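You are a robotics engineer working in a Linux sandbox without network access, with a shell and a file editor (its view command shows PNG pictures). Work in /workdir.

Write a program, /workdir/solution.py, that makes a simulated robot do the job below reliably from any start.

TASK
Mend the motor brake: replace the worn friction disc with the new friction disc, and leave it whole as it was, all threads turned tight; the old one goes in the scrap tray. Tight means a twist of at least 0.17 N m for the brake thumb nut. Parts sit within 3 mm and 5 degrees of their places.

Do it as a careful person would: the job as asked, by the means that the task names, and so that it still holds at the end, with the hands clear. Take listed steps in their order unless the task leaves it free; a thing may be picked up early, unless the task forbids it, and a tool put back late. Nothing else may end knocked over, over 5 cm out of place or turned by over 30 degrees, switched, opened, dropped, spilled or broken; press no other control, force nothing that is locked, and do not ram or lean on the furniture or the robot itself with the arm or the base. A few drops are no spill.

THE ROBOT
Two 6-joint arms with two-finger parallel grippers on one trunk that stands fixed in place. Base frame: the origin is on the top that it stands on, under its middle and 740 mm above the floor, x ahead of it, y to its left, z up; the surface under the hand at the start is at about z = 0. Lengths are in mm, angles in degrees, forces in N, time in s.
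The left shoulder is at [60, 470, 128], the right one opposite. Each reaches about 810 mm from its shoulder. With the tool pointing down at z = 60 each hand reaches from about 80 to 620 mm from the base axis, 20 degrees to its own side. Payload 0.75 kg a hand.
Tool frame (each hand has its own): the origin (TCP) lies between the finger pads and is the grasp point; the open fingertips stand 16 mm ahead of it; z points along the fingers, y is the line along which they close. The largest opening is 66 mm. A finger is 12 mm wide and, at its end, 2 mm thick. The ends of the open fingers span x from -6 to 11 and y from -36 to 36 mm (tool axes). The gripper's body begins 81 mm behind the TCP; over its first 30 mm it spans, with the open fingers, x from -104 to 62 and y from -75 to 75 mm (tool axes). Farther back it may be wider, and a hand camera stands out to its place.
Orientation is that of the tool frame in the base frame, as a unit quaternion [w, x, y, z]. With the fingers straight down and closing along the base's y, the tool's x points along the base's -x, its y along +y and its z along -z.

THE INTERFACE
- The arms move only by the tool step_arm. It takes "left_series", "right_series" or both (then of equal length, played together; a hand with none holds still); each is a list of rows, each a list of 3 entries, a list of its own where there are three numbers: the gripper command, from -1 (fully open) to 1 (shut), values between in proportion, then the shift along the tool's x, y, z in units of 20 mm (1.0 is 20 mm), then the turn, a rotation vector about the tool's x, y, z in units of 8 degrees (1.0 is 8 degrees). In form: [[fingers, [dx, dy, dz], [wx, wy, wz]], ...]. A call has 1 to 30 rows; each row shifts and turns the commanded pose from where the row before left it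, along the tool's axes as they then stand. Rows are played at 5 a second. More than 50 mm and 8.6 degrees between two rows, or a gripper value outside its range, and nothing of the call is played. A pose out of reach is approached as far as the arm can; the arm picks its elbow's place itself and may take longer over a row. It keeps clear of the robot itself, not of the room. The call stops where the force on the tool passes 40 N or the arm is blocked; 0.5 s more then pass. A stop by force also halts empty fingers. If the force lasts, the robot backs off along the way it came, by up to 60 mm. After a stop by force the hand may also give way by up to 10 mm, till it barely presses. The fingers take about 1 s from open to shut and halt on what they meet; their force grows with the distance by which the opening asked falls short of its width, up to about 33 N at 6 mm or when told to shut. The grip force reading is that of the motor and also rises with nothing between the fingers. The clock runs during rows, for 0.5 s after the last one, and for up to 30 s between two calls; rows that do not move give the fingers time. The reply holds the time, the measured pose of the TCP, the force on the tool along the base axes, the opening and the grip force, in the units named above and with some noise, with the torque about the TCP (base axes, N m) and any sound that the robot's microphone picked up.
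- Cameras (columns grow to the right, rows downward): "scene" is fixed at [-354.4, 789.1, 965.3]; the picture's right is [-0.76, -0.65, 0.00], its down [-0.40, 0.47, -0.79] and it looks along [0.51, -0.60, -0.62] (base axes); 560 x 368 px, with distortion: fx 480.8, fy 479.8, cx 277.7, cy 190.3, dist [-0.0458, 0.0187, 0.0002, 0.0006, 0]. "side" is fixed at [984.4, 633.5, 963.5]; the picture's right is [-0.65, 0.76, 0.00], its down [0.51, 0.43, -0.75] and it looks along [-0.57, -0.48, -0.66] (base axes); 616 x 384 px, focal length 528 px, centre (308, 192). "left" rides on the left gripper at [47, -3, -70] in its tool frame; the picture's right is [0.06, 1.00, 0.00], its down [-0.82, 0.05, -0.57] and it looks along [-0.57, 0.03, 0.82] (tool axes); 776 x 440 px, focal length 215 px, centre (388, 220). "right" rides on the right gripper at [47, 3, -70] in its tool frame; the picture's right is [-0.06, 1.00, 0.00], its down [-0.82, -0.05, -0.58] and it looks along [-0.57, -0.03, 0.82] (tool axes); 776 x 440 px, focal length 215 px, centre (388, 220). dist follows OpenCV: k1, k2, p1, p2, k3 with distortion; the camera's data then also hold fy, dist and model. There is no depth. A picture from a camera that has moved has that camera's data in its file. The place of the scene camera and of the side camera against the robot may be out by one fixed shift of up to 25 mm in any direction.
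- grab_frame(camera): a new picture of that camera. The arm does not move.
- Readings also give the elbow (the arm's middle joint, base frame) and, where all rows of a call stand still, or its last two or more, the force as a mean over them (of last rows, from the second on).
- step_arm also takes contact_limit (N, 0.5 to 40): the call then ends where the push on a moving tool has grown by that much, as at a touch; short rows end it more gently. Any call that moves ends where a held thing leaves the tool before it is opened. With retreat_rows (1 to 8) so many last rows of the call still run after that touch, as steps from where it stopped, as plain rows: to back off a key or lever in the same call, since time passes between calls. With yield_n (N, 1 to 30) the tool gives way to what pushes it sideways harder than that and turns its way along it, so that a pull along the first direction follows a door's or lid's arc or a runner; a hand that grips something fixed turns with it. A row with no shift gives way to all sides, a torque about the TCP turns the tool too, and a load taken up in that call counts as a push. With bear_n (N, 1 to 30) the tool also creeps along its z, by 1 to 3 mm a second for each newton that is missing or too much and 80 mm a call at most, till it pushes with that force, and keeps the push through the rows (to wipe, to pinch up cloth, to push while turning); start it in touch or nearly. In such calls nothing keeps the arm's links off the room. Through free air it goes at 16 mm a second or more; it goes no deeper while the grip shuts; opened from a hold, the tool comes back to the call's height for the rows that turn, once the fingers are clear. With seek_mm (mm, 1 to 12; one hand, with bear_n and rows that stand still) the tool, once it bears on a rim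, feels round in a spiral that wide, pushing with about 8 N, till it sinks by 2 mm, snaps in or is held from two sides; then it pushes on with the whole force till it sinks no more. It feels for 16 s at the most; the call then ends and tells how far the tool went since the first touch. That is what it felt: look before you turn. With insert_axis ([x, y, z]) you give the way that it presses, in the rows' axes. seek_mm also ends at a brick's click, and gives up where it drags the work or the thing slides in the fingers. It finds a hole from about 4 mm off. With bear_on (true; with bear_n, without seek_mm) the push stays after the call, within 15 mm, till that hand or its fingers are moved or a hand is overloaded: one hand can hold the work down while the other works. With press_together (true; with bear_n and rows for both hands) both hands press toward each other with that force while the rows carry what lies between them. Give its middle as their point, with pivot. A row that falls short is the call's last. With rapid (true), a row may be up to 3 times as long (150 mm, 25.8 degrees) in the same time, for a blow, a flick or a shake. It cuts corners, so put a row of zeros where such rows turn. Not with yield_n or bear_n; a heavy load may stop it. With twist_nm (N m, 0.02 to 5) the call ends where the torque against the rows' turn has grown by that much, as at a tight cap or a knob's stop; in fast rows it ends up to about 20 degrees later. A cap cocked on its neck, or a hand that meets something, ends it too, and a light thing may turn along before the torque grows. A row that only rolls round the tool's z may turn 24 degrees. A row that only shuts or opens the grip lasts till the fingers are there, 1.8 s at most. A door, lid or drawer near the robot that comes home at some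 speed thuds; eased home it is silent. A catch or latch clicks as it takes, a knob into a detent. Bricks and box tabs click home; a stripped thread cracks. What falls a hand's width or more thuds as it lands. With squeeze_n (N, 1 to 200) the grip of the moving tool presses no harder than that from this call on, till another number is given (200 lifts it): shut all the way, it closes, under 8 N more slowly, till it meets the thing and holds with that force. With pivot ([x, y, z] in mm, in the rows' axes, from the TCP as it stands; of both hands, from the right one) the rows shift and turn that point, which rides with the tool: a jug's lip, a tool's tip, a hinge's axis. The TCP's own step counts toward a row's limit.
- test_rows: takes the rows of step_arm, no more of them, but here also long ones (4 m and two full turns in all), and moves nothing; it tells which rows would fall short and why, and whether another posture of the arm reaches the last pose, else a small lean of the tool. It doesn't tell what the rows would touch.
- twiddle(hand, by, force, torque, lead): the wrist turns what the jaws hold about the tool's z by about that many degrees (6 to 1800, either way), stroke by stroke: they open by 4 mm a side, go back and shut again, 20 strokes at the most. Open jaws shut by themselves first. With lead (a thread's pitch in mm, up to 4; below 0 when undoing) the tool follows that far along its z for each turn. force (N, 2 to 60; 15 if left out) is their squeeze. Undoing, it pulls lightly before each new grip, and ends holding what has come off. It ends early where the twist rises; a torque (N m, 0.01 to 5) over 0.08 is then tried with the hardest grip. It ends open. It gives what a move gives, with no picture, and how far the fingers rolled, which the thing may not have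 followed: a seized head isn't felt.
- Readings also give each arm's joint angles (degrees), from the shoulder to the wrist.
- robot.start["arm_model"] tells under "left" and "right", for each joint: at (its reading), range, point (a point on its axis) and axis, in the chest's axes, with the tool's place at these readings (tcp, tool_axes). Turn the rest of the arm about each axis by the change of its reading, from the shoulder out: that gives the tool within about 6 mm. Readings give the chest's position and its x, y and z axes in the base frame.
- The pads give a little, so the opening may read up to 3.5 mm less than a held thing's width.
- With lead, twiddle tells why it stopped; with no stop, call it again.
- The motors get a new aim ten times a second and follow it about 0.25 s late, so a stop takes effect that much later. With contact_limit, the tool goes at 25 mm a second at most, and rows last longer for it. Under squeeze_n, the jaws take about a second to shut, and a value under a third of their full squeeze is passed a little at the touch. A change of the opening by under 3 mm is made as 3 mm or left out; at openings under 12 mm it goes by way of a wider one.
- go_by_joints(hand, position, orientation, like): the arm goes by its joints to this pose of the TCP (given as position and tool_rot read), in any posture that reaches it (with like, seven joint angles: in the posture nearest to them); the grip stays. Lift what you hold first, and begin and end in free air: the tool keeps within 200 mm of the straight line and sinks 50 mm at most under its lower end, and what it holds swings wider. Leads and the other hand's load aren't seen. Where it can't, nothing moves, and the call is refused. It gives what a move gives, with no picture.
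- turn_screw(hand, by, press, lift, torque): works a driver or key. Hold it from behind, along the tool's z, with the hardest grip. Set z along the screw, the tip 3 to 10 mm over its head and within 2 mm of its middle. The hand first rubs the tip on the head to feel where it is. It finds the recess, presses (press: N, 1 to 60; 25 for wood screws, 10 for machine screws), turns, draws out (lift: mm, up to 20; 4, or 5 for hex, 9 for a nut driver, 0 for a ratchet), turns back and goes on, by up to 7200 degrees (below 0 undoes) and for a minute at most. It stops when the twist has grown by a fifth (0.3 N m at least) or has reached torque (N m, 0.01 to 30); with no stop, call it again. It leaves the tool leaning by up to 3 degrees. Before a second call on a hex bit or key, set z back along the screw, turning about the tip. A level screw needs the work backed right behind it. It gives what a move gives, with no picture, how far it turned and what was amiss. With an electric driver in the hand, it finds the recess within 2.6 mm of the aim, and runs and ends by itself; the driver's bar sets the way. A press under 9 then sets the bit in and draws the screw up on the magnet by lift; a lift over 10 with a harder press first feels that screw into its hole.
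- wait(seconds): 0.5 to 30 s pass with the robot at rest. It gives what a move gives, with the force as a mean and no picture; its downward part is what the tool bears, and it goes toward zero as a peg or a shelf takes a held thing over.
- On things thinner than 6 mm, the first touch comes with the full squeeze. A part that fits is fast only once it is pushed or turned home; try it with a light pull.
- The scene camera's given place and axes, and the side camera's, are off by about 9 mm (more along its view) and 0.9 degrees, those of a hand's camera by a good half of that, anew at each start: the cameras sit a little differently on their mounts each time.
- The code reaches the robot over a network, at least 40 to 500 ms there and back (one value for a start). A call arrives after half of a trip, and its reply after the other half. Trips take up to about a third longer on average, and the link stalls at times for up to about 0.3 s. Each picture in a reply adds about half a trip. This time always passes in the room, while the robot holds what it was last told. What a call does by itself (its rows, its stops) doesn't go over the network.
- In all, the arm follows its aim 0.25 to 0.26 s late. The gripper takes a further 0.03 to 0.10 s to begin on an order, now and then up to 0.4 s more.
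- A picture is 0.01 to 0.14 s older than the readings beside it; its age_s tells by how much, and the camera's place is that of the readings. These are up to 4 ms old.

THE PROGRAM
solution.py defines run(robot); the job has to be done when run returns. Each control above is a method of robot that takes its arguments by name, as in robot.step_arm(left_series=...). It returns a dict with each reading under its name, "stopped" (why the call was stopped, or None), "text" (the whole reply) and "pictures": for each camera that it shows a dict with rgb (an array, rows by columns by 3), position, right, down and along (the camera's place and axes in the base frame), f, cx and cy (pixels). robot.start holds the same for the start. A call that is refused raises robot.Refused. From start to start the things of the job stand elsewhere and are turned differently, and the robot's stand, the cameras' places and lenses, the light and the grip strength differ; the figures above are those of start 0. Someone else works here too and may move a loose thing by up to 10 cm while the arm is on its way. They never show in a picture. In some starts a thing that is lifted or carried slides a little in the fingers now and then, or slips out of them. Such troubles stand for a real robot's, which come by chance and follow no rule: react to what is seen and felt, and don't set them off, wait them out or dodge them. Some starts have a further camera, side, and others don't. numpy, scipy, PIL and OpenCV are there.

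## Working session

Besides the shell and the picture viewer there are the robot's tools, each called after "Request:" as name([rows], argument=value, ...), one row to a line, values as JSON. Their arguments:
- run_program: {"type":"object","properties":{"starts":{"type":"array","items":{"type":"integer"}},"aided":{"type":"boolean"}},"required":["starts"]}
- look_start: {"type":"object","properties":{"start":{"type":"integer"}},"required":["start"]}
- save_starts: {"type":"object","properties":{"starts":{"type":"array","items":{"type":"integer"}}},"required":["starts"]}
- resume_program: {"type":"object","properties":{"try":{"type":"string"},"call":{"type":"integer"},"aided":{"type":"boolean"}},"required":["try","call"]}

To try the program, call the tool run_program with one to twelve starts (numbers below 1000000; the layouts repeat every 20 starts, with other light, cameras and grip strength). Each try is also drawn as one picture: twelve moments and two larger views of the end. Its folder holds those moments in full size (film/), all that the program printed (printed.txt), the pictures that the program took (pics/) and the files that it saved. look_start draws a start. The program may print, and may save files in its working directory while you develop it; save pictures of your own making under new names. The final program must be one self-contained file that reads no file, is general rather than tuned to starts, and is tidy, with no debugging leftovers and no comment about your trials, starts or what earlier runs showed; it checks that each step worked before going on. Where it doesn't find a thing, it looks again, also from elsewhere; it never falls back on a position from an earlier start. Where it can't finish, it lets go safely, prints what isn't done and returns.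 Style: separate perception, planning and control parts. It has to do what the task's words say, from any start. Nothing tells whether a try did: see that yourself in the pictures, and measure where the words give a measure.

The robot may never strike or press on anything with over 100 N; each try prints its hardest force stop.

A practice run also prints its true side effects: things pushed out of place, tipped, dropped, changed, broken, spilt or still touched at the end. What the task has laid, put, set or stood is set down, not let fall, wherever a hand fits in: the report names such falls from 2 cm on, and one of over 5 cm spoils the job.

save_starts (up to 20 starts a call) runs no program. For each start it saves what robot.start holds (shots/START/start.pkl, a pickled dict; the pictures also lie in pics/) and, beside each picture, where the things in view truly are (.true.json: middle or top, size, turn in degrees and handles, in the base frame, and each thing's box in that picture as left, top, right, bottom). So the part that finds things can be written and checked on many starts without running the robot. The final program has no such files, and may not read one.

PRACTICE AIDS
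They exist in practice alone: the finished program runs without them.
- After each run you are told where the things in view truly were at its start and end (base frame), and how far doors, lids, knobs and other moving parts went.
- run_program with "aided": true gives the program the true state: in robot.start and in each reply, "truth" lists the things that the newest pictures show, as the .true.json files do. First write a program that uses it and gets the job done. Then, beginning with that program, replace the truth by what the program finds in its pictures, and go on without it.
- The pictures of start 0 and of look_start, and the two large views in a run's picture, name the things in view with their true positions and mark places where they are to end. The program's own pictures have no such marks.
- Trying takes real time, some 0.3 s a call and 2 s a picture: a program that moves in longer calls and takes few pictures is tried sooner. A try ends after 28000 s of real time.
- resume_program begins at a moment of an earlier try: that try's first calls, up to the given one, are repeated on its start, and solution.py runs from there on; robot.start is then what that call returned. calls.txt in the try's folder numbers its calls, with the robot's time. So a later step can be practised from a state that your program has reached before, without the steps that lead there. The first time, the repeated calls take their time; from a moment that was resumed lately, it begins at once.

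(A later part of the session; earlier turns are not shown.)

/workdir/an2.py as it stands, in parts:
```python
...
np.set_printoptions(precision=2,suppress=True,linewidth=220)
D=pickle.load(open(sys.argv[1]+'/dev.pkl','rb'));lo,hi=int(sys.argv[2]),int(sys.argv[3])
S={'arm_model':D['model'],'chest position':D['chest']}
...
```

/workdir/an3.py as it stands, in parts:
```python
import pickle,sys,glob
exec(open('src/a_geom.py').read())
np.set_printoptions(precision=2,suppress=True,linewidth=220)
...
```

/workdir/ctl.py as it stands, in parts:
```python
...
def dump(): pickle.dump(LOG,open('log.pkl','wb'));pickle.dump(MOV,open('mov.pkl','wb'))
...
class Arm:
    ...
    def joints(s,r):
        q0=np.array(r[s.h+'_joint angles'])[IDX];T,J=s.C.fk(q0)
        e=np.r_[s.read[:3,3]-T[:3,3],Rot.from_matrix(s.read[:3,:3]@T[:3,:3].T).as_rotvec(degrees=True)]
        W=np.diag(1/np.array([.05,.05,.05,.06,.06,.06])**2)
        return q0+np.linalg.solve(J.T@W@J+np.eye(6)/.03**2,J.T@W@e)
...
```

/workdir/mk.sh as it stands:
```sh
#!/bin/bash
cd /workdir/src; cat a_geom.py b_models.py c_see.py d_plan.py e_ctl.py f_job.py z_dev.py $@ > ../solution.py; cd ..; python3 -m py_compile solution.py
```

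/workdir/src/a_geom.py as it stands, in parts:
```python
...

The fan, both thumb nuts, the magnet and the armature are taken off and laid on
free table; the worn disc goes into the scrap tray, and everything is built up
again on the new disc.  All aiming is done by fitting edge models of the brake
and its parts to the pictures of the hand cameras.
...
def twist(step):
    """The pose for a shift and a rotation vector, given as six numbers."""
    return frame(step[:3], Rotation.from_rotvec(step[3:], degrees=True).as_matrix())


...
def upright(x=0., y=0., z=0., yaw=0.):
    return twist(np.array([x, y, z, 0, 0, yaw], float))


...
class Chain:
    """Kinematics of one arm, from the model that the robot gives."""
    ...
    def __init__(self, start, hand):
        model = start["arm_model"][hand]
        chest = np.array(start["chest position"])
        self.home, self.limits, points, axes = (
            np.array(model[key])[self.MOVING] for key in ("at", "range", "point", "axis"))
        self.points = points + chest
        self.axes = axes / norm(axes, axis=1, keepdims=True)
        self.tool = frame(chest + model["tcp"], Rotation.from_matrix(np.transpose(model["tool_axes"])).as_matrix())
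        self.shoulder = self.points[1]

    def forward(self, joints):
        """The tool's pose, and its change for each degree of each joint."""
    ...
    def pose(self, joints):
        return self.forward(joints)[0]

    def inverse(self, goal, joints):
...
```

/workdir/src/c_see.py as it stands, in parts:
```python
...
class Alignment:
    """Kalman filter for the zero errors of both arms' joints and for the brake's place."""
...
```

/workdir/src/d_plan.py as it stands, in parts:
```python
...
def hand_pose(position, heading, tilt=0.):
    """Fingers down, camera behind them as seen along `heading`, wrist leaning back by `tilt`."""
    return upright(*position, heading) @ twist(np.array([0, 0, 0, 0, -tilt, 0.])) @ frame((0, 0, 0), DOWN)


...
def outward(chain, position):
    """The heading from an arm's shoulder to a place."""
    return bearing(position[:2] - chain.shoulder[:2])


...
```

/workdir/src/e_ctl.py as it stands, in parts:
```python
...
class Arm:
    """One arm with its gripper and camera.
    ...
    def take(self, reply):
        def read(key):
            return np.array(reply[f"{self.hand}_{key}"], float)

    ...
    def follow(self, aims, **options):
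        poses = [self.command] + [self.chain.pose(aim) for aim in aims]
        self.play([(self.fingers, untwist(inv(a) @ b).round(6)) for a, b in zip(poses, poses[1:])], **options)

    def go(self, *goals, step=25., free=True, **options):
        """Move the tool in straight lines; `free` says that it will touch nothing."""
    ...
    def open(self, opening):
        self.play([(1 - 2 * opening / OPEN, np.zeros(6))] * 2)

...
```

```bash
cd /workdir; cat > an4.py <<'EOF'
import pickle,sys,glob
exec(open('src/a_geom.py').read())
from scipy.optimize import least_squares
np.set_printoptions(precision=2,suppress=True,linewidth=220)
D=pickle.load(open(sys.argv[1]+'/dev.pkl','rb'))
S={'arm_model':D['model'],'chest position':D['chest']}
names=['fan','thumb nut','magnet','armature','worn disc','new disc']
for h in('left','right'):
    C=Chain(S,h);R=[]
    for m in D['mov']:
        if m['hand']!=h or len(m['aims'])<4:continue
        A=m['aims']
        if np.allclose(A[-1],A[-2]):continue   # only free moves
        T,J=C.forward(m['q']);W=T[:3,3]-200*T[:3,2];Jw=J[:3]*180/np.pi/1000+np.cross(J[3:].T,(W-T[:3,3])/1000).T
        tau=Jw.T@m['F']+J[3:].T@m['T']*np.array([0,0,0,1,1,1])
        R.append(dict(call=m['call'],pre=A[-2],last=A[-1],q=m['q'],q0=m['q0'],way=np.sign(A[-2]-A[-1]),held=m['held'],tau=tau,g=J[2]*180/np.pi/1000,T=T,P=C.pose(A[-2])))
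    def res(x,full=False):
        E=upright(250,0,250)@twist(x[:6])@upright(-250,0,-250);out=[]
        for r in R:
            aim=C.inverse(E@r['P'],r['pre']);load=x[12+names.index(r['held'])] if r['held'] else 0
            e=aim-r['q']-r['way']*x[6:12]-load*r['g']/np.array([5,2.4,4.5,1e9,1e9,1e9])
            ok=(r['q']-r['q0'])*r['way']>.5
            out.append(e*ok if not full else (e,ok))
        return out if full else np.r_[np.ravel(out),x[12:]*.01]
    s=least_squares(res,np.zeros(18),loss='soft_l1',f_scale=.2,diff_step=None,x_scale=1.,max_nfev=12,jac=lambda x:np.transpose([(res(x+.05*u)-res(x-.05*u))*10 for u in np.eye(18)]))
    print(h,'E',s.x[:6],'half',s.x[6:12],'loads',s.x[12:])
    o=res(s.x,True);e=np.array([a for a,b in o]);ok=np.array([b for a,b in o])
    print('sd',[round(float(e[ok[:,j],j].std()),2) for j in range(6)],'mean',[round(float(e[ok[:,j],j].mean()),2) for j in range(6)],ok.sum(0))
    if len(sys.argv)>2 and h=='left':
        for r,(e,ok) in zip(R,o):print(r['call'],str(r['held'])[:4],r['T'][:3,3].round(),r['way'].astype(int),'dq',(r['q']-r['q0']).round(1),'res',e)
EOF
time python3 an4.py runs/009_start0 1 | cut -c1-200
```

```text
left E [ 0.56  0.32  2.81 -0.39  0.   -0.02] half [-0.02  0.69  0.4   0.22  0.26  0.36] loads [2.14 1.59 5.79 0.   0.   3.23]
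sd [0.15, 0.47, 0.2, 0.23, 0.2, 0.22] mean [0.0, -0.16, -0.09, 0.06, -0.04, 0.06] [12 45 67 14 60 33]
1 None [224. 324. 308.] [-1 -1  1  0  1 -1] dq [-18.7 -43.6  49.3   0.3  -7.4 -18.6] res [ 0.08  0.5  -0.26  0.    0.    0.62]
9 None [297.  -0. 174.] [-1  1 -1 -1  1  1] dq [ 22.5  64.  -57.9  -2.3  -3.9 -66.3] res [-0.12 -0.4  -0.26  0.44 -0.05 -0.69]
11 None [295.   0. 173.] [ 1 -1  1  1  1 -1] dq [ 0.  -0.   0.4  0.4  0.1 -0.6] res [-0.01 -0.29 -0.86  0.08  0.04  0.11]
14 None [296.   0. 142.] [ 1 -1  1  0 -1 -1] dq [-0.  -0.4  6.8 -0.  -5.8 -0.2] res [-0.11 -1.32 -0.07  0.28 -0.05  0.2 ]
15 None [296.   0. 148.] [ 1 -1  1  0 -1  0] dq [-0.  -0.9  0.4 -0.  -0.4  0.2] res [-0.2  -1.37 -0.04  0.28  0.04 -0.11]
16 None [296.   1. 150.] [ 1 -1  1  0 -1 -1] dq [-0.  -0.4  0.2 -0.1 -0.  -0. ] res [-0.26 -1.32 -0.17  0.42  0.06  0.04]
17 None [297.   1. 152.] [-1 -1  0  1  0 -1] dq [-0.1 -0.3  0.1  0.  -0.1 -0. ] res [-0.3  -1.07 -0.33  0.22  0.16  0.01]
21 fan [163. 163.  61.] [ 1  1  1  1 -1 -1] dq [  8.4 -36.   79.5   0.2 -43.1  26.2] res [-0.14  0.07 -0.12  0.46  0.16 -0.15]
22 fan [164. 163.  39.] [-1  1  1  1 -1 -1] dq [-0.2  2.6  1.7  0.2 -4.2  0.1] res [-0.08  0.11 -0.25  0.4   0.27 -0.35]
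28 None [165. 161.  64.] [ 0 -1 -1  0  1  0] dq [-0.  -4.3 -2.2 -0.1  5.6  0.5] res [-0.13 -0.42 -0.27  0.58  0.07 -0.6 ]
31 None [298.  45. 183.] [-1  1 -1 -1  1 -1] dq [-10.5  24.1 -59.5  -0.5  35.1 -28.8] res [-0.19 -0.18 -0.2   0.58 -0.22  0.01]
33 None [297.  45. 141.] [-1  1  1  1 -1  1] dq [ 0.  -0.1  8.2  0.2 -8.2  0.5] res [-0.27  0.02 -0.54  0.33  0.24 -0.5 ]
36 None [300.  44. 121.] [-1  1  1 -1 -1 -1] dq [ -0.3   1.    2.3   0.1  -3.3 -52.6] res [-0.03 -0.44  0.03  0.32 -0.05  0.14]
37 None [299.  45. 119.] [ 1 -1  1 -1 -1  1] dq [ 0.1 -0.   0.4 -0.3 -0.3  0.1] res [-0.02 -0.92 -0.04  0.56  0.04 -0.21]
38 None [298.  45. 118.] [ 1 -1  1  1  0  1] dq [-0.  -0.   0.2  0.4  0.  -0. ] res [ 0.02 -1.01 -0.23  0.07 -0.05 -0.16]
39 None [299.  45. 120.] [ 1 -1 -1 -1  0  1] dq [ 0.  -0.3  0.  -0.2 -0.2  0. ] res [ 0.04 -0.85 -0.37  0.39  0.15 -0.13]
46 None [299.  45. 122.] [ 1  1 -1 -1  1 -1] dq [ 0.   0.1 -0.2 -0.1  0.1 -0.1] res [ 0.06 -0.16 -0.44  0.47  0.13 -0.03]
53 None [299.  44. 123.] [ 0  1 -1 -1  1 -1] dq [-0.  -0.  -0.  -0.1 -0.  -0.3] res [-0.06 -0.1  -0.53  0.48  0.28  0.2 ]
60 None [298.  45. 124.] [ 0  1 -1 -1  1 -1] dq [-0.  -0.  -0.1 -0.1  0.2 -0.2] res [-0.04 -0.   -0.55  0.48  0.11  0.07]
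67 None [299.  45. 125.] [ 1  1 -1 -1  1  1] dq [ 0.   0.1 -0.1 -0.2  0.1  0. ] res [ 0.08 -0.02 -0.51  0.46  0.2  -0.1 ]
74 None [298.  44. 123.] [ 0  1  0  0  0 -1] dq [ 0.   0.3  0.  -0.  -0.  -0.2] res [-0.08 -0.29 -0.24  0.34 -0.03 -0.04]
75 None [299.  44. 124.] [ 0 -1  0  0  0 -1] dq [ 0.  -0.1 -0.  -0.1 -0.2 -0.1] res [-0.1  -0.92 -0.22  0.43  0.17  0.01]
76 None [298.  45. 125.] [ 0 -1  0  1  1  0] dq [-0.  -0.  -0.   0.1  0.5 -0.1] res [-0.07 -0.9  -0.21  0.25 -0.11 -0.  ]
77 None [298.  45. 125.] [ 0  0  0  0 -1  1] dq [ 0.   0.  -0.1 -0.  -0.1  0.4] res [-0.08 -0.55 -0.15  0.37 -0.13 -0.46]
84 None [298.  44. 127.] [ 1  1 -1 -1  1 -1] dq [ 0.1  0.1 -0.3 -0.2  0.4 -0.1] res [ 0.03 -0.15 -0.41  0.48 -0.02  0.01]
91 None [298.  45. 123.] [ 0  1  1 -1  0  1] dq [-0.   0.4  0.2  0.  -0.  51.8] res [-0.04 -0.47 -0.27  0.4  -0.09 -0.17]
92 None [299.  43. 128.] [ 0 -1 -1 -1  0  1] dq [ 0.  -0.2 -0.5 -0.1 -0.1  0. ] res [-0.08 -0.96 -0.04  0.47 -0.03 -0.11]
93 None [298.  44. 125.] [ 0 -1  1  0  1  1] dq [ 0.  -0.   0.6 -0.  -0.1  0.2] res [-0.09 -0.96 -0.33  0.38  0.22 -0.31]
97 thum [202. 303.  47.] [-1  1  1  1 -1 -1] dq [-11.1 -41.3  76.2   0.8 -35.2  28.2] res [-0.16  0.11 -0.02  0.13  0.07 -0.07]
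98 thum [201. 303.  24.] [ 1  1  1 -1 -1  1] dq [ 0.   3.9  2.   0.  -5.6 -0. ] res [ 0.    0.01 -0.01  0.39  0.22 -0.39]
103 None [202. 301.  50.] [ 0 -1 -1 -1  1  1] dq [ 0.3 -6.1 -2.5 -0.   7.4  0.1] res [-0.07  0.2  -0.34  0.39  0.3  -0.35]
106 None [202. 302. 181.] [ 0 -1 -1 -1  1  1] dq [ -0.3 -11.5 -17.9   0.   29.2   0.2] res [ 0.06  0.27 -0.47  0.13  0.27 -0.03]
107 None [226. 327. 299.] [-1  1 -1 -1  1  1] dq [ -8.2   2.3 -24.5  -0.9  24.1  43. ] res [ 0.09  0.09 -0.44  0.09  0.13  0.08]
182 None [298.   1. 181.] [-1  1 -1 -1  1 -1] dq [ 22.   63.6 -60.8  -0.6  -2.4 -68.3] res [-0.13 -0.54  0.07  0.34 -0.18 -0.03]
184 None [296.   2. 114.] [ 1 -1  1  1 -1 -1] dq [  0.2  -0.9  14.4  -0.  -12.3   0. ] res [ 0.03 -1.23 -0.31  0.34  0.27 -0.13]
187 None [296.   0.  95.] [ 1 -1  1  1 -1 -1] dq [-0.  -0.3  4.2  0.1 -4.9 -0.2] res [-0.06 -1.53 -0.08  0.25  0.3  -0.04]
188 None [296.   2.  96.] [ 1 -1  1  0  0  0] dq [-0.  -0.2  0.2 -0.1  0.2  0.2] res [-0.14 -1.58 -0.09  0.34 -0.05 -0.05]
189 None [297.   1. 101.] [ 1 -1  0  1 -1 -1] dq [-0.1 -0.5  0.   0.1 -0.1 -0.3] res [-0.14 -1.25 -0.07  0.27  0.23  0.08]
190 None [298.   2. 101.] [-1  1  0  0 -1  1] dq [-0.1  0.  -0.  -0.1 -0.1  0.6] res [-0.13 -0.4  -0.07  0.32  0.33 -0.17]
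194 magn [298. 334.  54.] [-1  1  1 -1 -1  1] dq [-33.1 -43.2  89.9   0.4 -46.7  26.7] res [ 0.18  0.46 -0.03 -0.24  0.09  0.45]
195 magn [299. 332.  33.] [-1  1  1 -1 -1  1] dq [ 0.2  3.1  1.4 -0.2 -4.8  0.5] res [ 0.04  0.36  0.12 -0.3   0.02  0.39]
201 None [301. 332.  59.] [ 0 -1 -1  0  1  1] dq [ 0.  -5.1 -2.3  0.   6.6 -0.1] res [ 0.23 -0.2  -0.08 -0.25 -0.21  0.47]
204 None [301. 334. 182.] [ 0 -1 -1 -1  1  1] dq [ -0.4 -10.1 -15.6   0.3  25.3  -0.3] res [ 0.45  0.05 -0.27 -0.47 -0.14  0.91]
205 None [227. 326. 301.] [-1 -1 -1 -1  1  1] dq [ 11.9  -9.  -15.2  -0.6  25.5  43.2] res [ 0.29  0.03 -0.01 -0.37 -0.13  0.5 ]
250 None [288. 217. 101.] [ 1  1  1 -1 -1 -1] dq [  7.   26.   12.9  -0.3 -38.9 -24.2] res [ 0.07  0.03 -0.14 -0.15 -0.01 -0.21]
252 None [298. 203.  47.] [-1  1  1  1 -1  1] dq [-0.1  8.4  0.7  0.5 -8.6 16.3] res [ 0.09 -0.07 -0.12  0.11 -0.11  0.4 ]
255 None [300. 204.  29.] [ 0  1  1 -1 -1 -1] dq [ 0.   1.8  1.5 -0.5 -3.6 -2. ] res [ 0.16  0.16 -0.26  0.01  0.05 -0.12]
257 new  [299. 204.  53.] [ 0 -1 -1  0  1  0] dq [-0.  -2.4 -1.8 -0.   4.7  0. ] res [ 0.13  0.15 -0.01  0.26 -0.22  0.2 ]
258 new  [297.   2. 186.] [ 1 -1  1  1 -1 -1] dq [ 15.   28.8 -72.9   0.   43.5 -59.2] res [ 0.06  0.74 -0.18  0.44 -0.04 -0.23]
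260 new  [298.   0. 162.] [ 1 -1  1  1 -1 -1] dq [-0.1 -0.   4.7  0.3 -4.1 -0.6] res [-0.01 -0.38  0.28  0.35 -0.27  0.22]
262 new  [296.   0. 158.] [-1 -1  1  1 -1  1] dq [-0.  -0.9  2.3  0.4 -1.8  1. ] res [-0.06 -0.62  0.15  0.31 -0.28  0.12]
263 new  [297.   2.  90.] [-1  1  1  0 -1 -1] dq [ -0.   -0.   12.9  -0.4 -13.1  -0.3] res [-0.06  0.39  0.01  0.39 -0.16 -0.28]
265 new  [298.   1.  88.] [-1 -1  1  1 -1 -1] dq [-0.1 -0.1  0.7  0.2 -1.1 -0.8] res [-0.1  -0.6   0.08  0.54 -0.03 -0.03]
273 None [299.   1.  96.] [ 0 -1 -1  0  1  0] dq [-0.  -0.6 -2.8 -0.1  3.5 -0. ] res [-0.02 -1.35 -0.12  0.36 -0.3  -0.04]
276 None [299.   0. 180.] [ 0  1 -1  0  1 -1] dq [ -0.    0.6 -17.2   0.1  16.3   0. ] res [-0.03  0.06 -0.58  0.25  0.23 -0.17]
277 None [222. 328. 304.] [-1 -1  1  1  1  1] dq [-21.3 -63.   57.4   0.4   5.6  69.2] res [-0.08  0.16 -0.05  0.29 -0.19  0.14]
309 None [302. 332.  95.] [ 1  1  1 -1 -1 -1] dq [-11.6  17.1  25.7  -0.3 -41.7 -42.9] res [ 0.08  0.05  0.06 -0.09 -0.26  0.18]
311 None [301. 332.  51.] [ 1  1  1  0 -1  1] dq [-0.3  4.9  4.4  0.4 -9.2  0. ] res [ 0.26  0.12  0.16 -0.16 -0.5   0.52]
314 None [300. 332.  23.] [-1  1  1 -1 -1  1] dq [-0.1  3.7  2.5  0.3 -6.1  0.3] res [ 0.33 -0.01 -0.23 -0.7  -0.02  0.51]
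315 None [301. 331.  26.] [-1 -1 -1 -1  1  1] dq [ 0.3 -0.4 -0.3 -0.6  0.3  0.4] res [ 0.16  0.12 -0.29 -0.36  0.02  0.2 ]
317 magn [301. 331.  49.] [ 0 -1 -1  0  1  0] dq [-0.  -2.9 -2.   0.1  5.5 -0.1] res [ 0.26  0.12  0.04 -0.35 -0.1   0.31]
318 magn [298.   1. 195.] [-1 -1  1 -1 -1 -1] dq [ 33.2  42.4 -93.9  -0.5  50.8 -26.2] res [-0.06  1.25 -0.26 -0.08  0.09  0.15]
320 magn [297.  -0. 169.] [ 1 -1  1  1 -1 -1] dq [-0.  -0.1  5.3  0.5 -4.  -0.1] res [ 0.    0.05  0.06  0.35 -0.09  0.01]
322 magn [298.  -1. 160.] [ 1 -1  1  1 -1 -1] dq [-0.  -0.1  2.  -0.2 -1.8  0.1] res [-0.06 -0.89 -0.04  0.6   0.2  -0.17]
323 magn [297.   1. 148.] [ 1 -1  1  1 -1 -1] dq [-0.  -1.9  5.7  0.  -4.5 -0.2] res [-0.09 -0.64 -0.16  0.7   0.07 -0.16]
325 magn [297.  -0. 144.] [-1 -1  1  1 -1 -1] dq [ 0.  -0.1  0.7  0.3 -1.  -0. ] res [-0.18 -0.73  0.27  0.54 -0.2  -0.15]
336 None [298.   1. 130.] [ 0 -1 -1  0  1  0] dq [ 0.  -1.2 -3.3 -0.   3.6  0. ] res [-0.02 -1.04 -0.34  0.15  0.03  0.  ]
339 None [202. 303.  93.] [-1  1  1 -1 -1  1] dq [-12.6 -55.9  82.2  -0.2 -25.3  26.5] res [-0.15  0.21 -0.15 -0.15  0.03 -0.07]
341 None [201. 303.  44.] [-1  1  1  1 -1 -1] dq [ -0.3   6.5   5.3   0.6 -11.7  -1.2] res [-0.13  0.2  -0.16  0.24  0.21 -0.02]
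344 None [201. 305.  22.] [ 1  1  1 -1 -1  1] dq [ 0.1  3.7  2.  -0.6 -5.4  0.5] res [ 0.14  0.35 -0.29  0.01  0.15  0.02]
345 None [200. 304.  23.] [ 1  1 -1  1  0  0] dq [ 0.1 -0.  -0.   0.6  0.  -0.3] res [ 0.09  0.5  -0.3   0.1   0.01  0.19]
347 thum [203. 303.  54.] [ 0 -1 -1  0  1  1] dq [ 0.1 -5.6 -2.3 -0.5  6.4  0.1] res [ 0.01  0.08 -0.12  0.24 -0.14 -0.03]
348 thum [298.  45. 188.] [ 1 -1  1  1 -1 -1] dq [ 10.7  42.8 -83.7   0.3  42.3 -28.6] res [-0.    0.12 -0.34  0.31  0.27  0.02]
350 thum [298.  44. 140.] [-1  1  1  1 -1 -1] dq [-0.1  0.7  8.1  0.3 -8.1 -0.3] res [-0.1  -0.03 -0.06  0.28  0.01 -0.01]
352 thum [299.  45. 136.] [-1 -1  1  1 -1 -1] dq [-0.2 -0.1  1.  -0.  -1.2  0. ] res [-0.04 -0.51  0.22  0.43 -0.27 -0.08]
360 None [299.  44. 147.] [ 0 -1 -1  0  1  0] dq [-0.  -0.  -3.3 -0.3  3.5  0. ] res [ 0.01 -0.96 -0.12  0.27  0.11  0.09]
363 None [300.  45. 180.] [ 1  1 -1 -1  1 -1] dq [ 0.2  1.  -7.9 -0.9  8.5 -0.2] res [ 0.15 -0.21 -0.21  0.07 -0.06  0.02]
365 None [297.  44. 139.] [ 1  1  1  1 -1  1] dq [ 0.3  0.1  7.8  0.2 -8.1  0.4] res [-0.03 -0.28 -0.02  0.44 -0.12 -0.07]
368 None [297.  44. 123.] [-1  1  1  1 -1  1] dq [-0.1  0.4  2.3  0.2 -2.5 51.9] res [-0.09 -0.44 -0.12  0.29 -0.11 -0.1 ]
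369 None [299.  43. 127.] [ 0 -1 -1 -1  0 -1] dq [ 0.  -0.  -0.6 -0.4  0.2 -0.3] res [-0.05 -0.97  0.31  0.23 -0.27  0.04]
370 None [297.  44. 124.] [ 0 -1  1  1 -1  1] dq [ 0.  -0.   0.5  0.4  0.   0.1] res [-0.07 -1.06 -0.09  0.27 -0.31 -0.08]
371 None [298.  43. 125.] [-1 -1  0 -1 -1  0] dq [-0.  -0.   0.  -0.1 -0.4 -0. ] res [-0.1  -1.12 -0.05  0.05 -0.02 -0.06]
378 None [298.  44. 125.] [ 0 -1  0 -1 -1  1] dq [ 0.  -0.  -0.  -0.1 -0.   0.2] res [-0.05 -1.06 -0.11  0.06 -0.16 -0.1 ]
385 None [299.  44. 126.] [ 0  0  1 -1 -1  1] dq [ 0.  -0.   0.  -0.3 -0.1  0.6] res [-0.03 -0.67  0.15  0.26 -0.35 -0.12]
392 None [299.  44. 125.] [ 0  0  1 -1 -1  1] dq [ 0.  -0.   0.1 -0.2 -0.1  0.5] res [ 0.03 -0.62  0.09  0.25 -0.24 -0.12]
393 None [297.  45. 123.] [0 1 1 1 0 0] dq [ 0.1  0.1  0.3  0.1 -0.   0. ] res [-0.04 -0.3  -0.18  0.36 -0.12 -0.09]
394 None [298.  43. 124.] [ 0  0 -1  0  0 -1] dq [ 0.   0.  -0.4  0.   0.  -0.1] res [-0.07 -0.69  0.16  0.26 -0.16  0.06]
401 None [298.  44. 124.] [ 0  0  1 -1 -1  1] dq [-0.  -0.  -0.  -0.2  0.   0.4] res [-0.01 -0.66  0.08  0.21 -0.38 -0.07]
408 None [298.  44. 123.] [ 0  0  1 -1  0  1] dq [-0.   0.   0.  -0.1  0.1  0.3] res [ 0.   -0.66  0.12  0.21 -0.1  -0.23]
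415 None [298.  43. 119.] [ 0  1  1  0 -1  1] dq [ 0.   0.4  0.1  0.1 -0.4  0.4] res [-0.02 -0.58  0.09  0.1  -0.13 -0.19]
416 None [298.  45. 120.] [ 0 -1  1 -1  1  0] dq [-0.  -0.1  0.1 -0.3  0.2  0. ] res [-0.   -1.21  0.05  0.36 -0.09 -0.11]
417 None [298.  44. 120.] [ 0 -1  0  1 -1  0] dq [ 0.  -0.   0.   0.2 -0.1 -0. ] res [-0.02 -1.25  0.02  0.3  -0.19 -0.11]
424 None [298.  45. 120.] [ 1  0 -1 -1  1  1] dq [ 0.1 -0.  -0.  -0.3  0.3  0.6] res [ 0.07 -0.79  0.01  0.31 -0.26 -0.2 ]
425 None [297.  43. 121.] [ 0  0 -1  1 -1  0] dq [ 0.   0.  -0.1  0.3 -0.4  0. ] res [-0.03 -0.81  0.05  0.07 -0.04 -0.11]
426 None [298.  44. 121.] [ 0  0  0 -1  1  0] dq [-0.  -0.   0.1 -0.2 -0.   0. ] res [-0.01 -0.76 -0.03  0.24  0.05 -0.11]
434 None [297.  44. 179.] [ 0  1 -1  0  1  0] dq [ -0.   -0.5 -10.2   0.1  11.    0.2] res [-0.08 -0.5  -0.01  0.06 -0.21  0.11]
435 None [223. 328. 302.] [-1 -1  1 -1  1  1] dq [-19.4 -53.1  40.7   0.3  10.6  18.9] res [ 0.31  0.44 -0.41 -0.05  0.27  0.23]
526 None [163. 159. 102.] [-1  1  1 -1 -1 -1] dq [ 30.6  25.   14.9  -0.8 -39.  -41.6] res [-0.08 -0.15  0.05  0.36 -0.26  0.  ]
528 None [164. 161.  58.] [ 1  1  1  1 -1 -1] dq [-0.3  4.2  4.3  0.2 -8.1 -0.1] res [ 0.27 -0.12  0.11  0.29 -0.3  -0.29]
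531 None [162. 162.  29.] [ 1  1  1  1 -1 -1] dq [ 0.2  3.3  2.4 -0.1 -5.6  0. ] res [ 0.    0.05 -0.24  0.56 -0.16 -0.59]
532 None [163. 164.  28.] [ 1  1 -1  1  1 -1] dq [-0.4  0.2 -0.   0.4  0.3 -0.8] res [ 0.21  0.02 -0.14  0.31  0.    0.02]
533 None [164. 163.  28.] [ 0  0 -1  0 -1  1] dq [ 0.1  0.  -0.1 -0.4 -0.2  1. ] res [-0.01 -0.06 -0.13  0.6  -0.15 -0.4 ]
535 fan [163. 164.  51.] [ 0 -1 -1  0  1  0] dq [ 0.  -2.7 -1.8  0.1  5.  -0.1] res [-0.03 -0.12 -0.02  0.49 -0.07 -0.2 ]
536 fan [296.   1. 196.] [ 1 -1  1 -1 -1 -1] dq [ -8.3  35.3 -84.9  -0.1  48.7 -26.9] res [-0.    0.2   0.29  0.24 -0.37  0.08]
538 fan [297.   1. 172.] [ 1 -1  1 -1 -1  1] dq [-0.  -0.2  5.1 -0.2 -3.6  0.4] res [-0.02 -0.38  0.06  0.16 -0.23 -0.06]
540 fan [297.   0. 165.] [ 1 -1  1  0 -1 -1] dq [-0.  -0.1  1.4 -0.  -1.3 -0.3] res [-0.04 -0.89  0.41  0.24 -0.37  0.11]
552 None [298.   2. 167.] [ 0  1 -1  0  1  0] dq [-0.   0.8 -5.1 -0.   4.6 -0. ] res [ 0.   -0.33  0.25  0.29 -0.39  0.05]
555 None [298.   2. 177.] [ 0  1 -1  0  1  0] dq [ 0.   1.1 -3.9  0.   3.3  0. ] res [-0.01 -0.5   0.12  0.24 -0.28  0.11]
556 None [223. 327. 301.] [ 1 -1  1  1  1  1] dq [-21.7 -62.7  57.1   1.1   5.2  68.8] res [ 0.23  0.41 -0.17 -0.1   0.09  0.12]
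right E [ 0.03  0.88  2.64  0.23 -0.03  0.07] half [ 0.04  0.68  0.39 -0.06  0.27  0.32] loads [ 0.    1.45 -0.    3.47 -1.09  0.  ]
sd [0.13, 0.49, 0.28, 0.12, 0.18, 0.19] mean [0.0, -0.14, -0.15, 0.06, -0.07, 0.01] [15 29 48  8 46 19]
real	0m23.300s
user	0m24.026s
sys	0m0.128s
```

```bash
cd /workdir; cat > src/x_id.py <<'EOF'
def run(robot):
    out=[]
    al=Alignment()
    for hand in('left','right'):
        A=Arm(robot,hand,al);s=A.side
        r0=robot.start
        r=robot.go_by_joints(hand=hand,position=r0[hand+'_position'],orientation=r0[hand+'_tool_rot'],like=r0[hand+'_joint angles'])
        print(r['text'][:300] if hand=='left' else '');q0=A.joints;A.take(r);print(hand,r['time_s'],A.joints-q0)
        A.go(hand_pose((225,320*s,300),0),step=35)
        for p in[(200,330,200),(250,250,200),(170,160,200),(280,120,200),(295,50,200),(295,0,185),(230,0,200),(280,330,200)]:
            p=np.array(p)*(1,s,1)
            try:A.go(hand_pose(p,outward(A.chain,p)),step=35)
            except Trouble as e:print(e);continue
            q=A.joints.copy();sg=np.array([1,1,1,1,-1,1.])
            for w in(-1,1,-1):
                aim=q+sg*(0 if w>0 else -4)
                A.follow([(A.aim+aim)/2,aim,aim,aim]);out.append((hand,w*sg,A.joints,aim,A.force,A.torque))
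        A.go(hand_pose((225,320*s,300),0),step=35)
    pickle.dump(dict(out=out,model=robot.start['arm_model'],chest=robot.start['chest position']),open('id.pkl','wb'))
EOF
./mk.sh x_id.py; grep "stroke" runs/009_start0/notes.txt | sed -n 43,70p | cut -c1-100
```

```text
372|712 stroke 0.06 -0.38 23.10 [-0.2   0.38  3.75] [-1.7  2.8  0.1]
374|718 stroke 0.07 -0.06 23.50 [0.11 0.46 3.64] [-3.   4.9 -0.4]
376|724 stroke 0.07 -0.25 23.10 [-0.31  0.37  3.83] [ 2.9 -2.   1.2]
379|732 stroke 0.08 -0.15 23.10 [-0.43  0.24  4.45] [-0.2 -2.5  0.5]
381|738 stroke 0.06 -0.16 23.50 [-1.1  -0.37  4.27] [ 2.3 -3.5  1.9]
383|744 stroke 0.08 0.05 23.10 [-0.62  0.17  4.46] [ 0.8 -2.4  1. ]
386|752 stroke 0.07 -0.01 23.10 [-0.61 -0.04  4.64] [  4.9 -10.7   9.4]
388|758 stroke 0.03 -0.18 23.30 [-0.59  0.06  4.54] [-2.8  3.2  0.5]
390|763 stroke 0.07 -0.29 23.10 [-0.08  0.55  3.85] [ 3.3 -5.9  3.6]
395|774 stroke 0.05 -0.02 23.10 [-0.6  -0.01  3.26] [ 3.8 -7.8  5.7]
397|781 stroke 0.07 -0.04 23.10 [-0.67  0.22  2.96] [ 0.1 -2.1 -0.1]
399|786 stroke 0.03 -0.01 23.30 [-0.87 -0.06  2.57] [-3.7  5.1  0.4]
402|794 stroke 0.04 -0.28 23.10 [-0.42  0.35  2.64] [-1.2  2.6  0.5]
404|800 stroke 0.01 -0.08 23.10 [-0.5   0.15  2.44] [-3.2  5.5  1.1]
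406|806 stroke 0.03 -0.41 23.30 [-0.39  0.44  2.46] [-3.3  5.9  0.6]
409|814 stroke 0.08 -0.27 23.10 [0.09 0.36 1.95] [-0.6  1.2 -0.1]
411|820 stroke 0.05 -0.17 23.10 [0.39 0.67 1.97] [ 3.9 -6.7  2.5]
413|826 stroke 0.04 -0.07 23.50 [0.21 0.46 1.55] [-0.8  1.  -0.4]
418|837 stroke 0.06 -0.34 23.00 [-0.27  0.31 -1.24] [-1.   2.5 -0.2]
420|842 stroke 0.06 -0.21 23.10 [-0.07  0.43 -1.34] [ 3.3 -5.9  2.4]
422|849 stroke 0.09 -0.23 23.50 [ 0.3   0.66 -1.02] [ 3.6 -4.9  0.3]
427|860 stroke 0.08 -0.01 23.30 [-1.49 -0.66 -0.02] [-0.8  0.   0.2]
429|866 stroke 0.07 -0.64 23.30 [-1.17 -0.16  0.05] [-1.7  2.6  1.4]
431|872 stroke 0.09 -0.52 23.10 [-1.    0.04  0.45] [0.9 0.7 0.5]
465|931 stroke 0.02 0.25 23.30 [ 0.4  -0.62  3.75] [0.4 1.6 0.2]
467|937 stroke 0.06 0.46 23.10 [ 0.   -0.9   3.83] [-2.1 -4.4 -1.1]
469|942 stroke 0.07 -0.01 23.50 [-0.04 -0.9   3.53] [-2.5 -4.7 -1. ]
475|954 stroke 0.04 0.46 23.00 [ 0.48 -0.72  3.36] [-1.9 -3.8  0. ]
```

Request:
run_program(starts=[0,21,42,63], aided=true)

```text
start 0: the program ran to its end; ended at 121 s after 70 calls; force stops 0; side effects: none; picture: runs/010_start0/film.png
truly, at the start (base frame, mm): new friction disc middle [295.0, 200.0, 17.0], turned -76.0 degrees; brake armature middle [295.0, 0.0, 71.0], turned -90.0 degrees; brake magnet middle [295.0, 0.0, 89.0], turned -90.0 degrees; brake thumb nut middle [295.0, 41.0, 109.0], turned -90.0 degrees; brake thumb nut middle [295.0, -41.0, 109.0], turned -90.0 degrees; white brake fan middle [295.0, 0.0, 138.0], turned -90.0 degrees; worn friction disc middle [295.0, 0.0, 63.0], turned -90.0 degrees; scrap top [295.0, -250.0, 5.0], turned -90.0 degrees; scrap tray middle [295.0, -250.0, 18.0], turned -90.0 degrees; brake leaflet middle [513.0,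 271.0, 133.0], turned -85.0 degrees
truly, at the end (base frame, mm): new friction disc middle [295.0, 200.0, 17.0], turned -76.0 degrees; brake armature middle [295.0, 0.0, 71.0], turned -90.0 degrees; brake magnet middle [295.0, 0.0, 89.0], turned -90.0 degrees; brake thumb nut middle [295.0, 41.0, 109.0], turned -90.0 degrees; brake thumb nut middle [295.0, -41.0, 109.0], turned -90.0 degrees; white brake fan middle [295.0, 0.0, 138.0], turned -90.0 degrees; worn friction disc middle [295.0, 0.0, 63.0], turned -90.0 degrees; scrap top [295.0, -250.0, 5.0], turned -90.0 degrees; scrap tray middle [295.0, -250.0, 18.0], turned -90.0 degrees; brake leaflet middle [513.0, 271.0, 133.0], turned -85.0 degrees
time_s: 0.9
left_position: [273.9, 97.5, 301.6]
left_tool_rot: [-0.004, 0.001, 1.0, 0.009]
left_ft_force: [-0.4, -0.5, 2.0]
left_ft_torque: [-0.05, -0.05, 0.01]
left_width: 66.0
left_finger_force: 0.1
left_joint angles: [60.2, 19.0, 0.0, 49.7, -0.1, 112.4, 60.0]
left_elbow: [136.0, 336.0, 391.9]
rig
left 0.9 [-0.    0.25  0.04 -0.1   0.07 -0.01]

right 61.2 [-0.01 -0.01  0.08  0.17 -0.1   0.09]

start 21: the program ran to its end; ended at 131 s after 70 calls; force stops 0; side effects: none; picture: runs/010_start21/film.png
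truly, at the start (base frame, mm): new friction disc middle [300.0, 201.0, 17.0], turned -71.0 degrees; brake armature middle [295.0, 0.0, 71.0], turned -90.0 degrees; brake magnet middle [295.0, 0.0, 89.0], turned -90.0 degrees; brake thumb nut middle [295.0, 41.0, 109.0], turned -90.0 degrees; brake thumb nut middle [295.0, -41.0, 109.0], turned -90.0 degrees; white brake fan middle [295.0, 0.0, 138.0], turned -90.0 degrees; worn friction disc middle [295.0, 0.0, 63.0], turned -90.0 degrees; scrap top [295.0, -250.0, 5.0], turned -90.0 degrees; scrap tray middle [295.0, -250.0, 18.0], turned -90.0 degrees; brake leaflet middle [519.0, 102.0, 133.0], turned -95.0 degrees
truly, at the end (base frame, mm): new friction disc middle [300.0, 201.0, 17.0], turned -71.0 degrees; brake armature middle [295.0, 0.0, 71.0], turned -90.0 degrees; brake magnet middle [295.0, 0.0, 89.0], turned -90.0 degrees; brake thumb nut middle [295.0, 41.0, 109.0], turned -90.0 degrees; brake thumb nut middle [295.0, -41.0, 109.0], turned -90.0 degrees; white brake fan middle [295.0, 0.0, 138.0], turned -90.0 degrees; worn friction disc middle [295.0, 0.0, 63.0], turned -90.0 degrees; scrap top [295.0, -250.0, 5.0], turned -90.0 degrees; scrap tray middle [295.0, -250.0, 18.0], turned -90.0 degrees; brake leaflet middle [519.0, 102.0, 133.0], turned -95.0 degrees
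time_s: 0.9
left_position: [271.3, 104.3, 302.4]
left_tool_rot: [-0.004, 0.0, 1.0, 0.007]
left_ft_force: [1.4, -2.2, 4.2]
left_ft_torque: [0.05, 0.04, 0.01]
left_width: 66.0
left_finger_force: 0.0
left_joint angles: [60.0, 16.9, 0.0, 52.7, 0.0, 111.3, 59.9]
left_elbow: [131.9, 345.0, 398.0]
right_po
left 0.9 [ 0.02  0.24 -0.06  0.    0.1   0.01]

right 66.9 [ 0.02  0.18 -0.01 -0.03  0.01  0.  ]

start 42: the program ran to its end; ended at 127 s after 70 calls; force stops 0; side effects: none; picture: runs/010_start42/film.png
truly, at the start (base frame, mm): new friction disc middle [245.0, 200.0, 17.0], turned -76.0 degrees; brake armature middle [245.0, 0.0, 71.0], turned -90.0 degrees; brake magnet middle [245.0, 0.0, 89.0], turned -90.0 degrees; brake thumb nut middle [245.0, 41.0, 109.0], turned -90.0 degrees; brake thumb nut middle [245.0, -41.0, 109.0], turned -90.0 degrees; white brake fan middle [245.0, 0.0, 138.0], turned -90.0 degrees; worn friction disc middle [245.0, 0.0, 63.0], turned -90.0 degrees; scrap top [245.0, -250.0, 5.0], turned -90.0 degrees; scrap tray middle [245.0, -250.0, 18.0], turned -90.0 degrees; brake leaflet middle [503.0, 243.0, 133.0], turned -105.0 degrees
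truly, at the end (base frame, mm): new friction disc middle [245.0, 200.0, 17.0], turned -76.0 degrees; brake armature middle [245.0, 0.0, 71.0], turned -90.0 degrees; brake magnet middle [245.0, 0.0, 89.0], turned -90.0 degrees; brake thumb nut middle [245.0, 41.0, 109.0], turned -90.0 degrees; brake thumb nut middle [245.0, -41.0, 109.0], turned -90.0 degrees; white brake fan middle [245.0, 0.0, 138.0], turned -90.0 degrees; worn friction disc middle [245.0, 0.0, 63.0], turned -90.0 degrees; scrap top [245.0, -250.0, 5.0], turned -90.0 degrees; scrap tray middle [245.0, -250.0, 18.0], turned -90.0 degrees; brake leaflet middle [503.0, 243.0, 133.0], turned -105.0 degrees
time_s: 0.9
left_position: [281.0, 69.2, 301.1]
left_tool_rot: [-0.007, 0.002, 1.0, 0.007]
left_ft_force: [-1.7, 2.9, -0.1]
left_ft_torque: [0.09, 0.04, 0.04]
left_width: 66.0
left_finger_force: 0.0
left_joint angles: [61.0, 28.3, 0.0, 34.6, 0.3, 118.2, 60.9]
left_elbow: [154.0, 300.0, 364.1]
right_
left 0.9 [-0.01  0.    0.6   0.2  -0.2  -0.01]

right 64.7 [-0.01  0.19 -0.06  0.    0.03 -0.  ]

start 63: the program ran to its end; ended at 118 s after 70 calls; force stops 0; side effects: none; picture: runs/010_start63/film.png
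truly, at the start (base frame, mm): new friction disc middle [295.0, 200.0, 17.0], turned -76.0 degrees; brake armature middle [295.0, 0.0, 71.0], turned -90.0 degrees; brake magnet middle [295.0, 0.0, 89.0], turned -90.0 degrees; brake thumb nut middle [295.0, 41.0, 109.0], turned -90.0 degrees; brake thumb nut middle [295.0, -41.0, 109.0], turned -90.0 degrees; white brake fan middle [295.0, 0.0, 138.0], turned -90.0 degrees; worn friction disc middle [295.0, 0.0, 63.0], turned -90.0 degrees; scrap top [295.0, -250.0, 5.0], turned -90.0 degrees; scrap tray middle [295.0, -250.0, 18.0], turned -90.0 degrees; brake leaflet middle [629.0, 117.0, 133.0], turned -79.0 degrees
truly, at the end (base frame, mm): new friction disc middle [295.0, 200.0, 17.0], turned -76.0 degrees; brake armature middle [295.0, 0.0, 71.0], turned -90.0 degrees; brake magnet middle [295.0, 0.0, 89.0], turned -90.0 degrees; brake thumb nut middle [295.0, 41.0, 109.0], turned -90.0 degrees; brake thumb nut middle [295.0, -41.0, 109.0], turned -90.0 degrees; white brake fan middle [295.0, 0.0, 138.0], turned -90.0 degrees; worn friction disc middle [295.0, 0.0, 63.0], turned -90.0 degrees; scrap top [295.0, -250.0, 5.0], turned -90.0 degrees; scrap tray middle [295.0, -250.0, 18.0], turned -90.0 degrees
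time_s: 0.8
left_position: [279.6, 79.4, 301.9]
left_tool_rot: [-0.004, 0.0, 1.0, 0.008]
left_ft_force: [-1.4, 1.9, 1.1]
left_ft_torque: [-0.04, 0.03, -0.03]
left_width: 66.1
left_finger_force: 0.0
left_joint angles: [60.7, 24.7, 0.0, 40.5, 0.0, 115.8, 60.6]
left_elbow: [147.9, 314.1, 376.0]
right_p
left 0.8 [-0.02  0.16  0.19 -0.01 -0.09 -0.  ]

right 59.9 [ 0.13  0.08  0.13 -0.05 -0.11 -0.07]
```

```bash
cd /workdir; cat > an5.py <<'EOF'
import pickle,sys,glob
exec(open('src/a_geom.py').read())
np.set_printoptions(precision=2,suppress=True,linewidth=220)
for f in sorted(glob.glob('runs/010_*/id.pkl')):
    D=pickle.load(open(f,'rb'));S={'arm_model':D['model'],'chest position':D['chest']};print(f)
    O=D['out']
    for i in range(0,len(O),3):
        h=O[i][0];C=Chain(S,h);T,J=C.forward(O[i+1][2]);R=-J[2,1]*180/np.pi
        em=(O[i][3]-O[i][2]+O[i+2][3]-O[i+2][2])/2;ep=O[i+1][3]-O[i+1][2]
        print(h[0],'R %3.0f q4 %3.0f'%(R,O[i+1][2][2]),'centre',(ep+em)/2,'half',(ep-em)/2*O[i+1][1])
EOF
python3 an5.py
```

```text
runs/010_start0/id.pkl
l R 195 q4 124 centre [-0.24 -0.31 -0.52  0.02  0.02 -0.36] half [0.06 0.42 0.52 0.09 0.24 0.16]
l R 291 q4 109 centre [-0.09 -0.79 -0.28  0.04 -0.16  0.06] half [0.14 0.69 0.35 0.18 0.1  0.16]
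l R 328 q4 102 centre [ 0.06 -0.65 -0.52  0.02  0.05  0.14] half [0.04 0.81 0.36 0.17 0.2  0.15]
l R 414 q4  81 centre [-0.   -1.05 -0.25  0.11 -0.14 -0.13] half [0.18 0.95 0.39 0.17 0.21 0.25]
l R 481 q4  59 centre [ 0.02 -1.4  -0.19 -0.04 -0.07 -0.06] half [0.11 1.02 0.55 0.15 0.29 0.25]
l R 526 q4  40 centre [-0.03 -1.87  0.32  0.04 -0.55  0.02] half [0.18 1.02 0.38 0.08 0.18 0.28]
l R 502 q4  51 centre [ 0.22 -1.32 -0.65  0.05  0.19 -0.24] half [ 0.33  0.95  0.5   0.27  0.17 -0.26]
l R 259 q4 114 centre [ 0.13 -0.68 -0.27  0.   -0.21  0.16] half [0.15 0.64 0.42 0.21 0.3  0.15]
r R 195 q4 124 centre [-0.07 -0.17 -0.48  0.12  0.02 -0.15] half [0.05 0.53 0.32 0.15 0.12 0.03]
r R 288 q4 109 centre [-0.13 -0.57 -0.39  0.04 -0.08 -0.05] half [0.05 0.73 0.33 0.18 0.13 0.05]
r R 328 q4 102 centre [-0.07 -0.79 -0.43 -0.02 -0.04 -0.05] half [0.11 0.78 0.3  0.24 0.12 0.05]
r R 411 q4  82 centre [ 0.04 -1.01 -0.53 -0.06  0.07 -0.  ] half [0.16 1.08 0.17 0.16 0.04 0.09]
r R 482 q4  60 centre [-0.07 -1.35 -0.51 -0.05  0.18  0.04] half [0.14 0.9  0.41 0.13 0.16 0.15]
r R 525 q4  41 centre [-0.03 -1.37 -0.4   0.01 -0.03  0.03] half [0.17 1.15 0.37 0.19 0.17 0.24]
r R 499 q4  52 centre [ 0.05 -0.96 -1.24 -0.01  0.51  0.02] half [0.17 1.03 0.46 0.24 0.3  0.19]
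r R 259 q4 114 centre [-0.24 -0.58 -0.28  0.06 -0.15 -0.31] half [-0.04  0.64  0.42  0.35  0.21 -0.07]
runs/010_start21/id.pkl
l R 197 q4 124 centre [-0.02 -0.51 -0.26  0.1  -0.04 -0.15] half [ 0.1   0.54  0.42  0.19  0.22 -0.12]
l R 290 q4 109 centre [-0.07 -0.63 -0.39  0.16 -0.08 -0.24] half [ 0.01  0.68  0.45  0.18  0.28 -0.04]
l R 327 q4 102 centre [ 0.1  -0.67 -0.67  0.12  0.12  0.24] half [0.21 0.7  0.47 0.08 0.26 0.18]
l R 412 q4  82 centre [ 0.05 -1.12 -0.48  0.02  0.03  0.07] half [0.15 0.87 0.57 0.15 0.46 0.15]
l R 480 q4  60 centre [-0.07 -1.29 -0.48  0.18  0.11 -0.04] half [0.14 1.07 0.24 0.14 0.17 0.12]
l R 527 q4  40 centre [-0.05 -1.67  0.06  0.19 -0.14 -0.01] half [0.13 1.17 0.24 0.2  0.15 0.13]
l R 500 q4  53 centre [-0.09 -1.25 -0.91  0.05  0.32  0.01] half [0.18 1.03 0.26 0.14 0.16 0.17]
l R 261 q4 114 centre [-0.05 -0.5  -0.49  0.13  0.09 -0.03] half [-0.01  0.6   0.38  0.25  0.14  0.03]
r R 197 q4 123 centre [-0.02 -0.36 -0.34  0.07 -0.14  0.04] half [0.17 0.44 0.57 0.07 0.23 0.25]
r R 292 q4 109 centre [-0.01 -0.76 -0.37 -0.05  0.07  0.15] half [0.1  0.75 0.43 0.23 0.1  0.02]
r R 331 q4 101 centre [-0.04 -1.11 -0.    0.01 -0.21  0.09] half [ 0.12  0.75  0.51  0.18  0.22 -0.  ]
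r R 412 q4  82 centre [-0.11 -1.14 -0.42  0.1   0.07 -0.07] half [0.1  0.92 0.54 0.21 0.25 0.07]
r R 481 q4  60 centre [-0.07 -1.36 -0.39  0.06 -0.01 -0.11] half [0.09 0.97 0.37 0.24 0.03 0.03]
r R 525 q4  42 centre [-0.06 -1.4  -0.66  0.04  0.18  0.01] half [0.11 0.92 0.51 0.24 0.23 0.07]
r R 500 q4  52 centre [-0.08 -1.26 -0.8   0.    0.24  0.04] half [ 0.14  1.13  0.15  0.11 -0.02  0.17]
r R 260 q4 114 centre [-0.06 -0.57 -0.36  0.06 -0.19 -0.01] half [0.17 0.54 0.6  0.15 0.32 0.13]
runs/010_start42/id.pkl
l R 196 q4 124 centre [ 0.1  -0.32 -0.45 -0.09  0.1   0.09] half [-0.01  0.65  0.35  0.24  0.08 -0.14]
l R 290 q4 109 centre [ 0.05 -0.79 -0.42 -0.12  0.06  0.07] half [0.06 0.84 0.39 0.24 0.2  0.06]
l R 329 q4 102 centre [-0.12 -0.66 -0.6   0.03  0.18 -0.08] half [ 0.03  0.94  0.29  0.26  0.06 -0.03]
l R 412 q4  82 centre [ 0.03 -1.06 -0.57  0.04  0.29  0.06] half [0.11 0.99 0.38 0.18 0.14 0.26]
l R 481 q4  59 centre [ 0.   -1.18 -0.65  0.01  0.09 -0.11] half [0.14 1.12 0.52 0.13 0.43 0.19]
l R 524 q4  42 centre [ 0.02 -1.52 -0.06 -0.04 -0.16 -0.01] half [0.07 1.18 0.07 0.15 0.03 0.  ]
l R 501 q4  51 centre [-0.06 -1.55 -0.07  0.02 -0.26 -0.12] half [0.08 1.07 0.52 0.17 0.3  0.02]
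l R 261 q4 114 centre [-0.08 -0.71 -0.42  0.09  0.11 -0.03] half [0.19 0.67 0.48 0.1  0.17 0.13]
r R 194 q4 124 centre [ 0.01 -0.2  -0.4  -0.04 -0.19 -0.14] half [0.22 0.67 0.29 0.06 0.18 0.35]
r R 291 q4 109 centre [ 0.08 -0.68 -0.3  -0.19 -0.07  0.16] half [0.02 0.68 0.34 0.1  0.12 0.06]
r R 327 q4 102 centre [-0.09 -0.79 -0.41 -0.08  0.02  0.02] half [0.1  0.77 0.24 0.2  0.08 0.09]
r R 412 q4  81 centre [ 0.09 -1.16 -0.17 -0.03 -0.18  0.07] half [0.08 0.88 0.45 0.22 0.37 0.22]
r R 480 q4  60 centre [-0.08 -1.24 -0.32 -0.05 -0.09 -0.14] half [ 0.14  1.18  0.01  0.04 -0.05  0.13]
r R 525 q4  41 centre [-0.08 -1.68 -0.01 -0.11 -0.23 -0.04] half [ 0.05  1.24 -0.09  0.12 -0.06  0.15]
r R 502 q4  51 centre [ 0.01 -1.3  -0.29 -0.02 -0.2   0.08] half [0.11 1.07 0.27 0.11 0.3  0.12]
r R 258 q4 114 centre [ 0.25 -0.56 -0.16 -0.24 -0.26  0.35] half [0.11 0.64 0.35 0.22 0.24 0.07]
runs/010_start63/id.pkl
l R 195 q4 124 centre [-0.14 -0.27 -0.55  0.09  0.   -0.06] half [0.24 0.71 0.39 0.22 0.06 0.27]
l R 289 q4 109 centre [-0.07 -0.91 -0.03  0.17 -0.31 -0.19] half [0.16 0.89 0.56 0.25 0.26 0.1 ]
l R 331 q4 101 centre [-0.39 -0.9  -0.19 -0.08 -0.26 -0.28] half [ 0.05  1.03  0.34  0.19  0.13 -0.03]
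l R 408 q4  83 centre [ 0.14 -1.1  -0.64  0.13  0.24  0.15] half [0.25 0.95 0.35 0.15 0.04 0.32]
l R 482 q4  59 centre [-0.2  -1.09 -0.58  0.06 -0.07 -0.23] half [ 0.08  1.48 -0.06  0.18  0.07  0.03]
l R 524 q4  40 centre [ 0.11 -1.55  0.48  0.09 -0.89  0.1 ] half [0.16 1.27 0.28 0.15 0.09 0.09]
l R 499 q4  52 centre [ 0.28 -0.91 -1.04  0.07  0.14  0.02] half [0.32 1.29 0.26 0.2  0.16 0.11]
l R 260 q4 115 centre [ 0.37 -0.59 -0.54  0.11  0.19  0.34] half [0.16 0.58 0.74 0.18 0.26 0.34]
r R 193 q4 124 centre [-0.33 -0.36 -0.25  0.07 -0.34 -0.2 ] half [0.32 0.69 0.44 0.12 0.15 0.19]
r R 293 q4 108 centre [-0.49 -1.04  0.01  0.24 -0.2  -0.35] half [0.13 0.69 0.73 0.19 0.4  0.16]
r R 324 q4 103 centre [ 0.03 -0.65 -0.73  0.08  0.03  0.01] half [0.19 0.77 0.52 0.13 0.28 0.19]
r R 411 q4  82 centre [ 0.26 -0.92 -0.51 -0.04 -0.1   0.24] half [0.27 1.13 0.37 0.24 0.22 0.17]
r R 480 q4  61 centre [-0.06 -0.92 -1.09 -0.01  0.34  0.1 ] half [0.15 1.13 0.46 0.11 0.26 0.23]
r R 521 q4  44 centre [-0.11 -0.32 -2.07  0.14  0.73 -0.  ] half [0.18 1.25 0.54 0.21 0.35 0.31]
r R 499 q4  52 centre [ 0.06 -1.39 -0.62  0.05  0.1   0.12] half [0.12 1.11 0.52 0.15 0.33 0.2 ]
r R 261 q4 113 centre [-0.11 -0.67 -0.07 -0.02 -0.21 -0.16] half [ 0.09  0.66  0.49  0.12  0.13 -0.05]
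```

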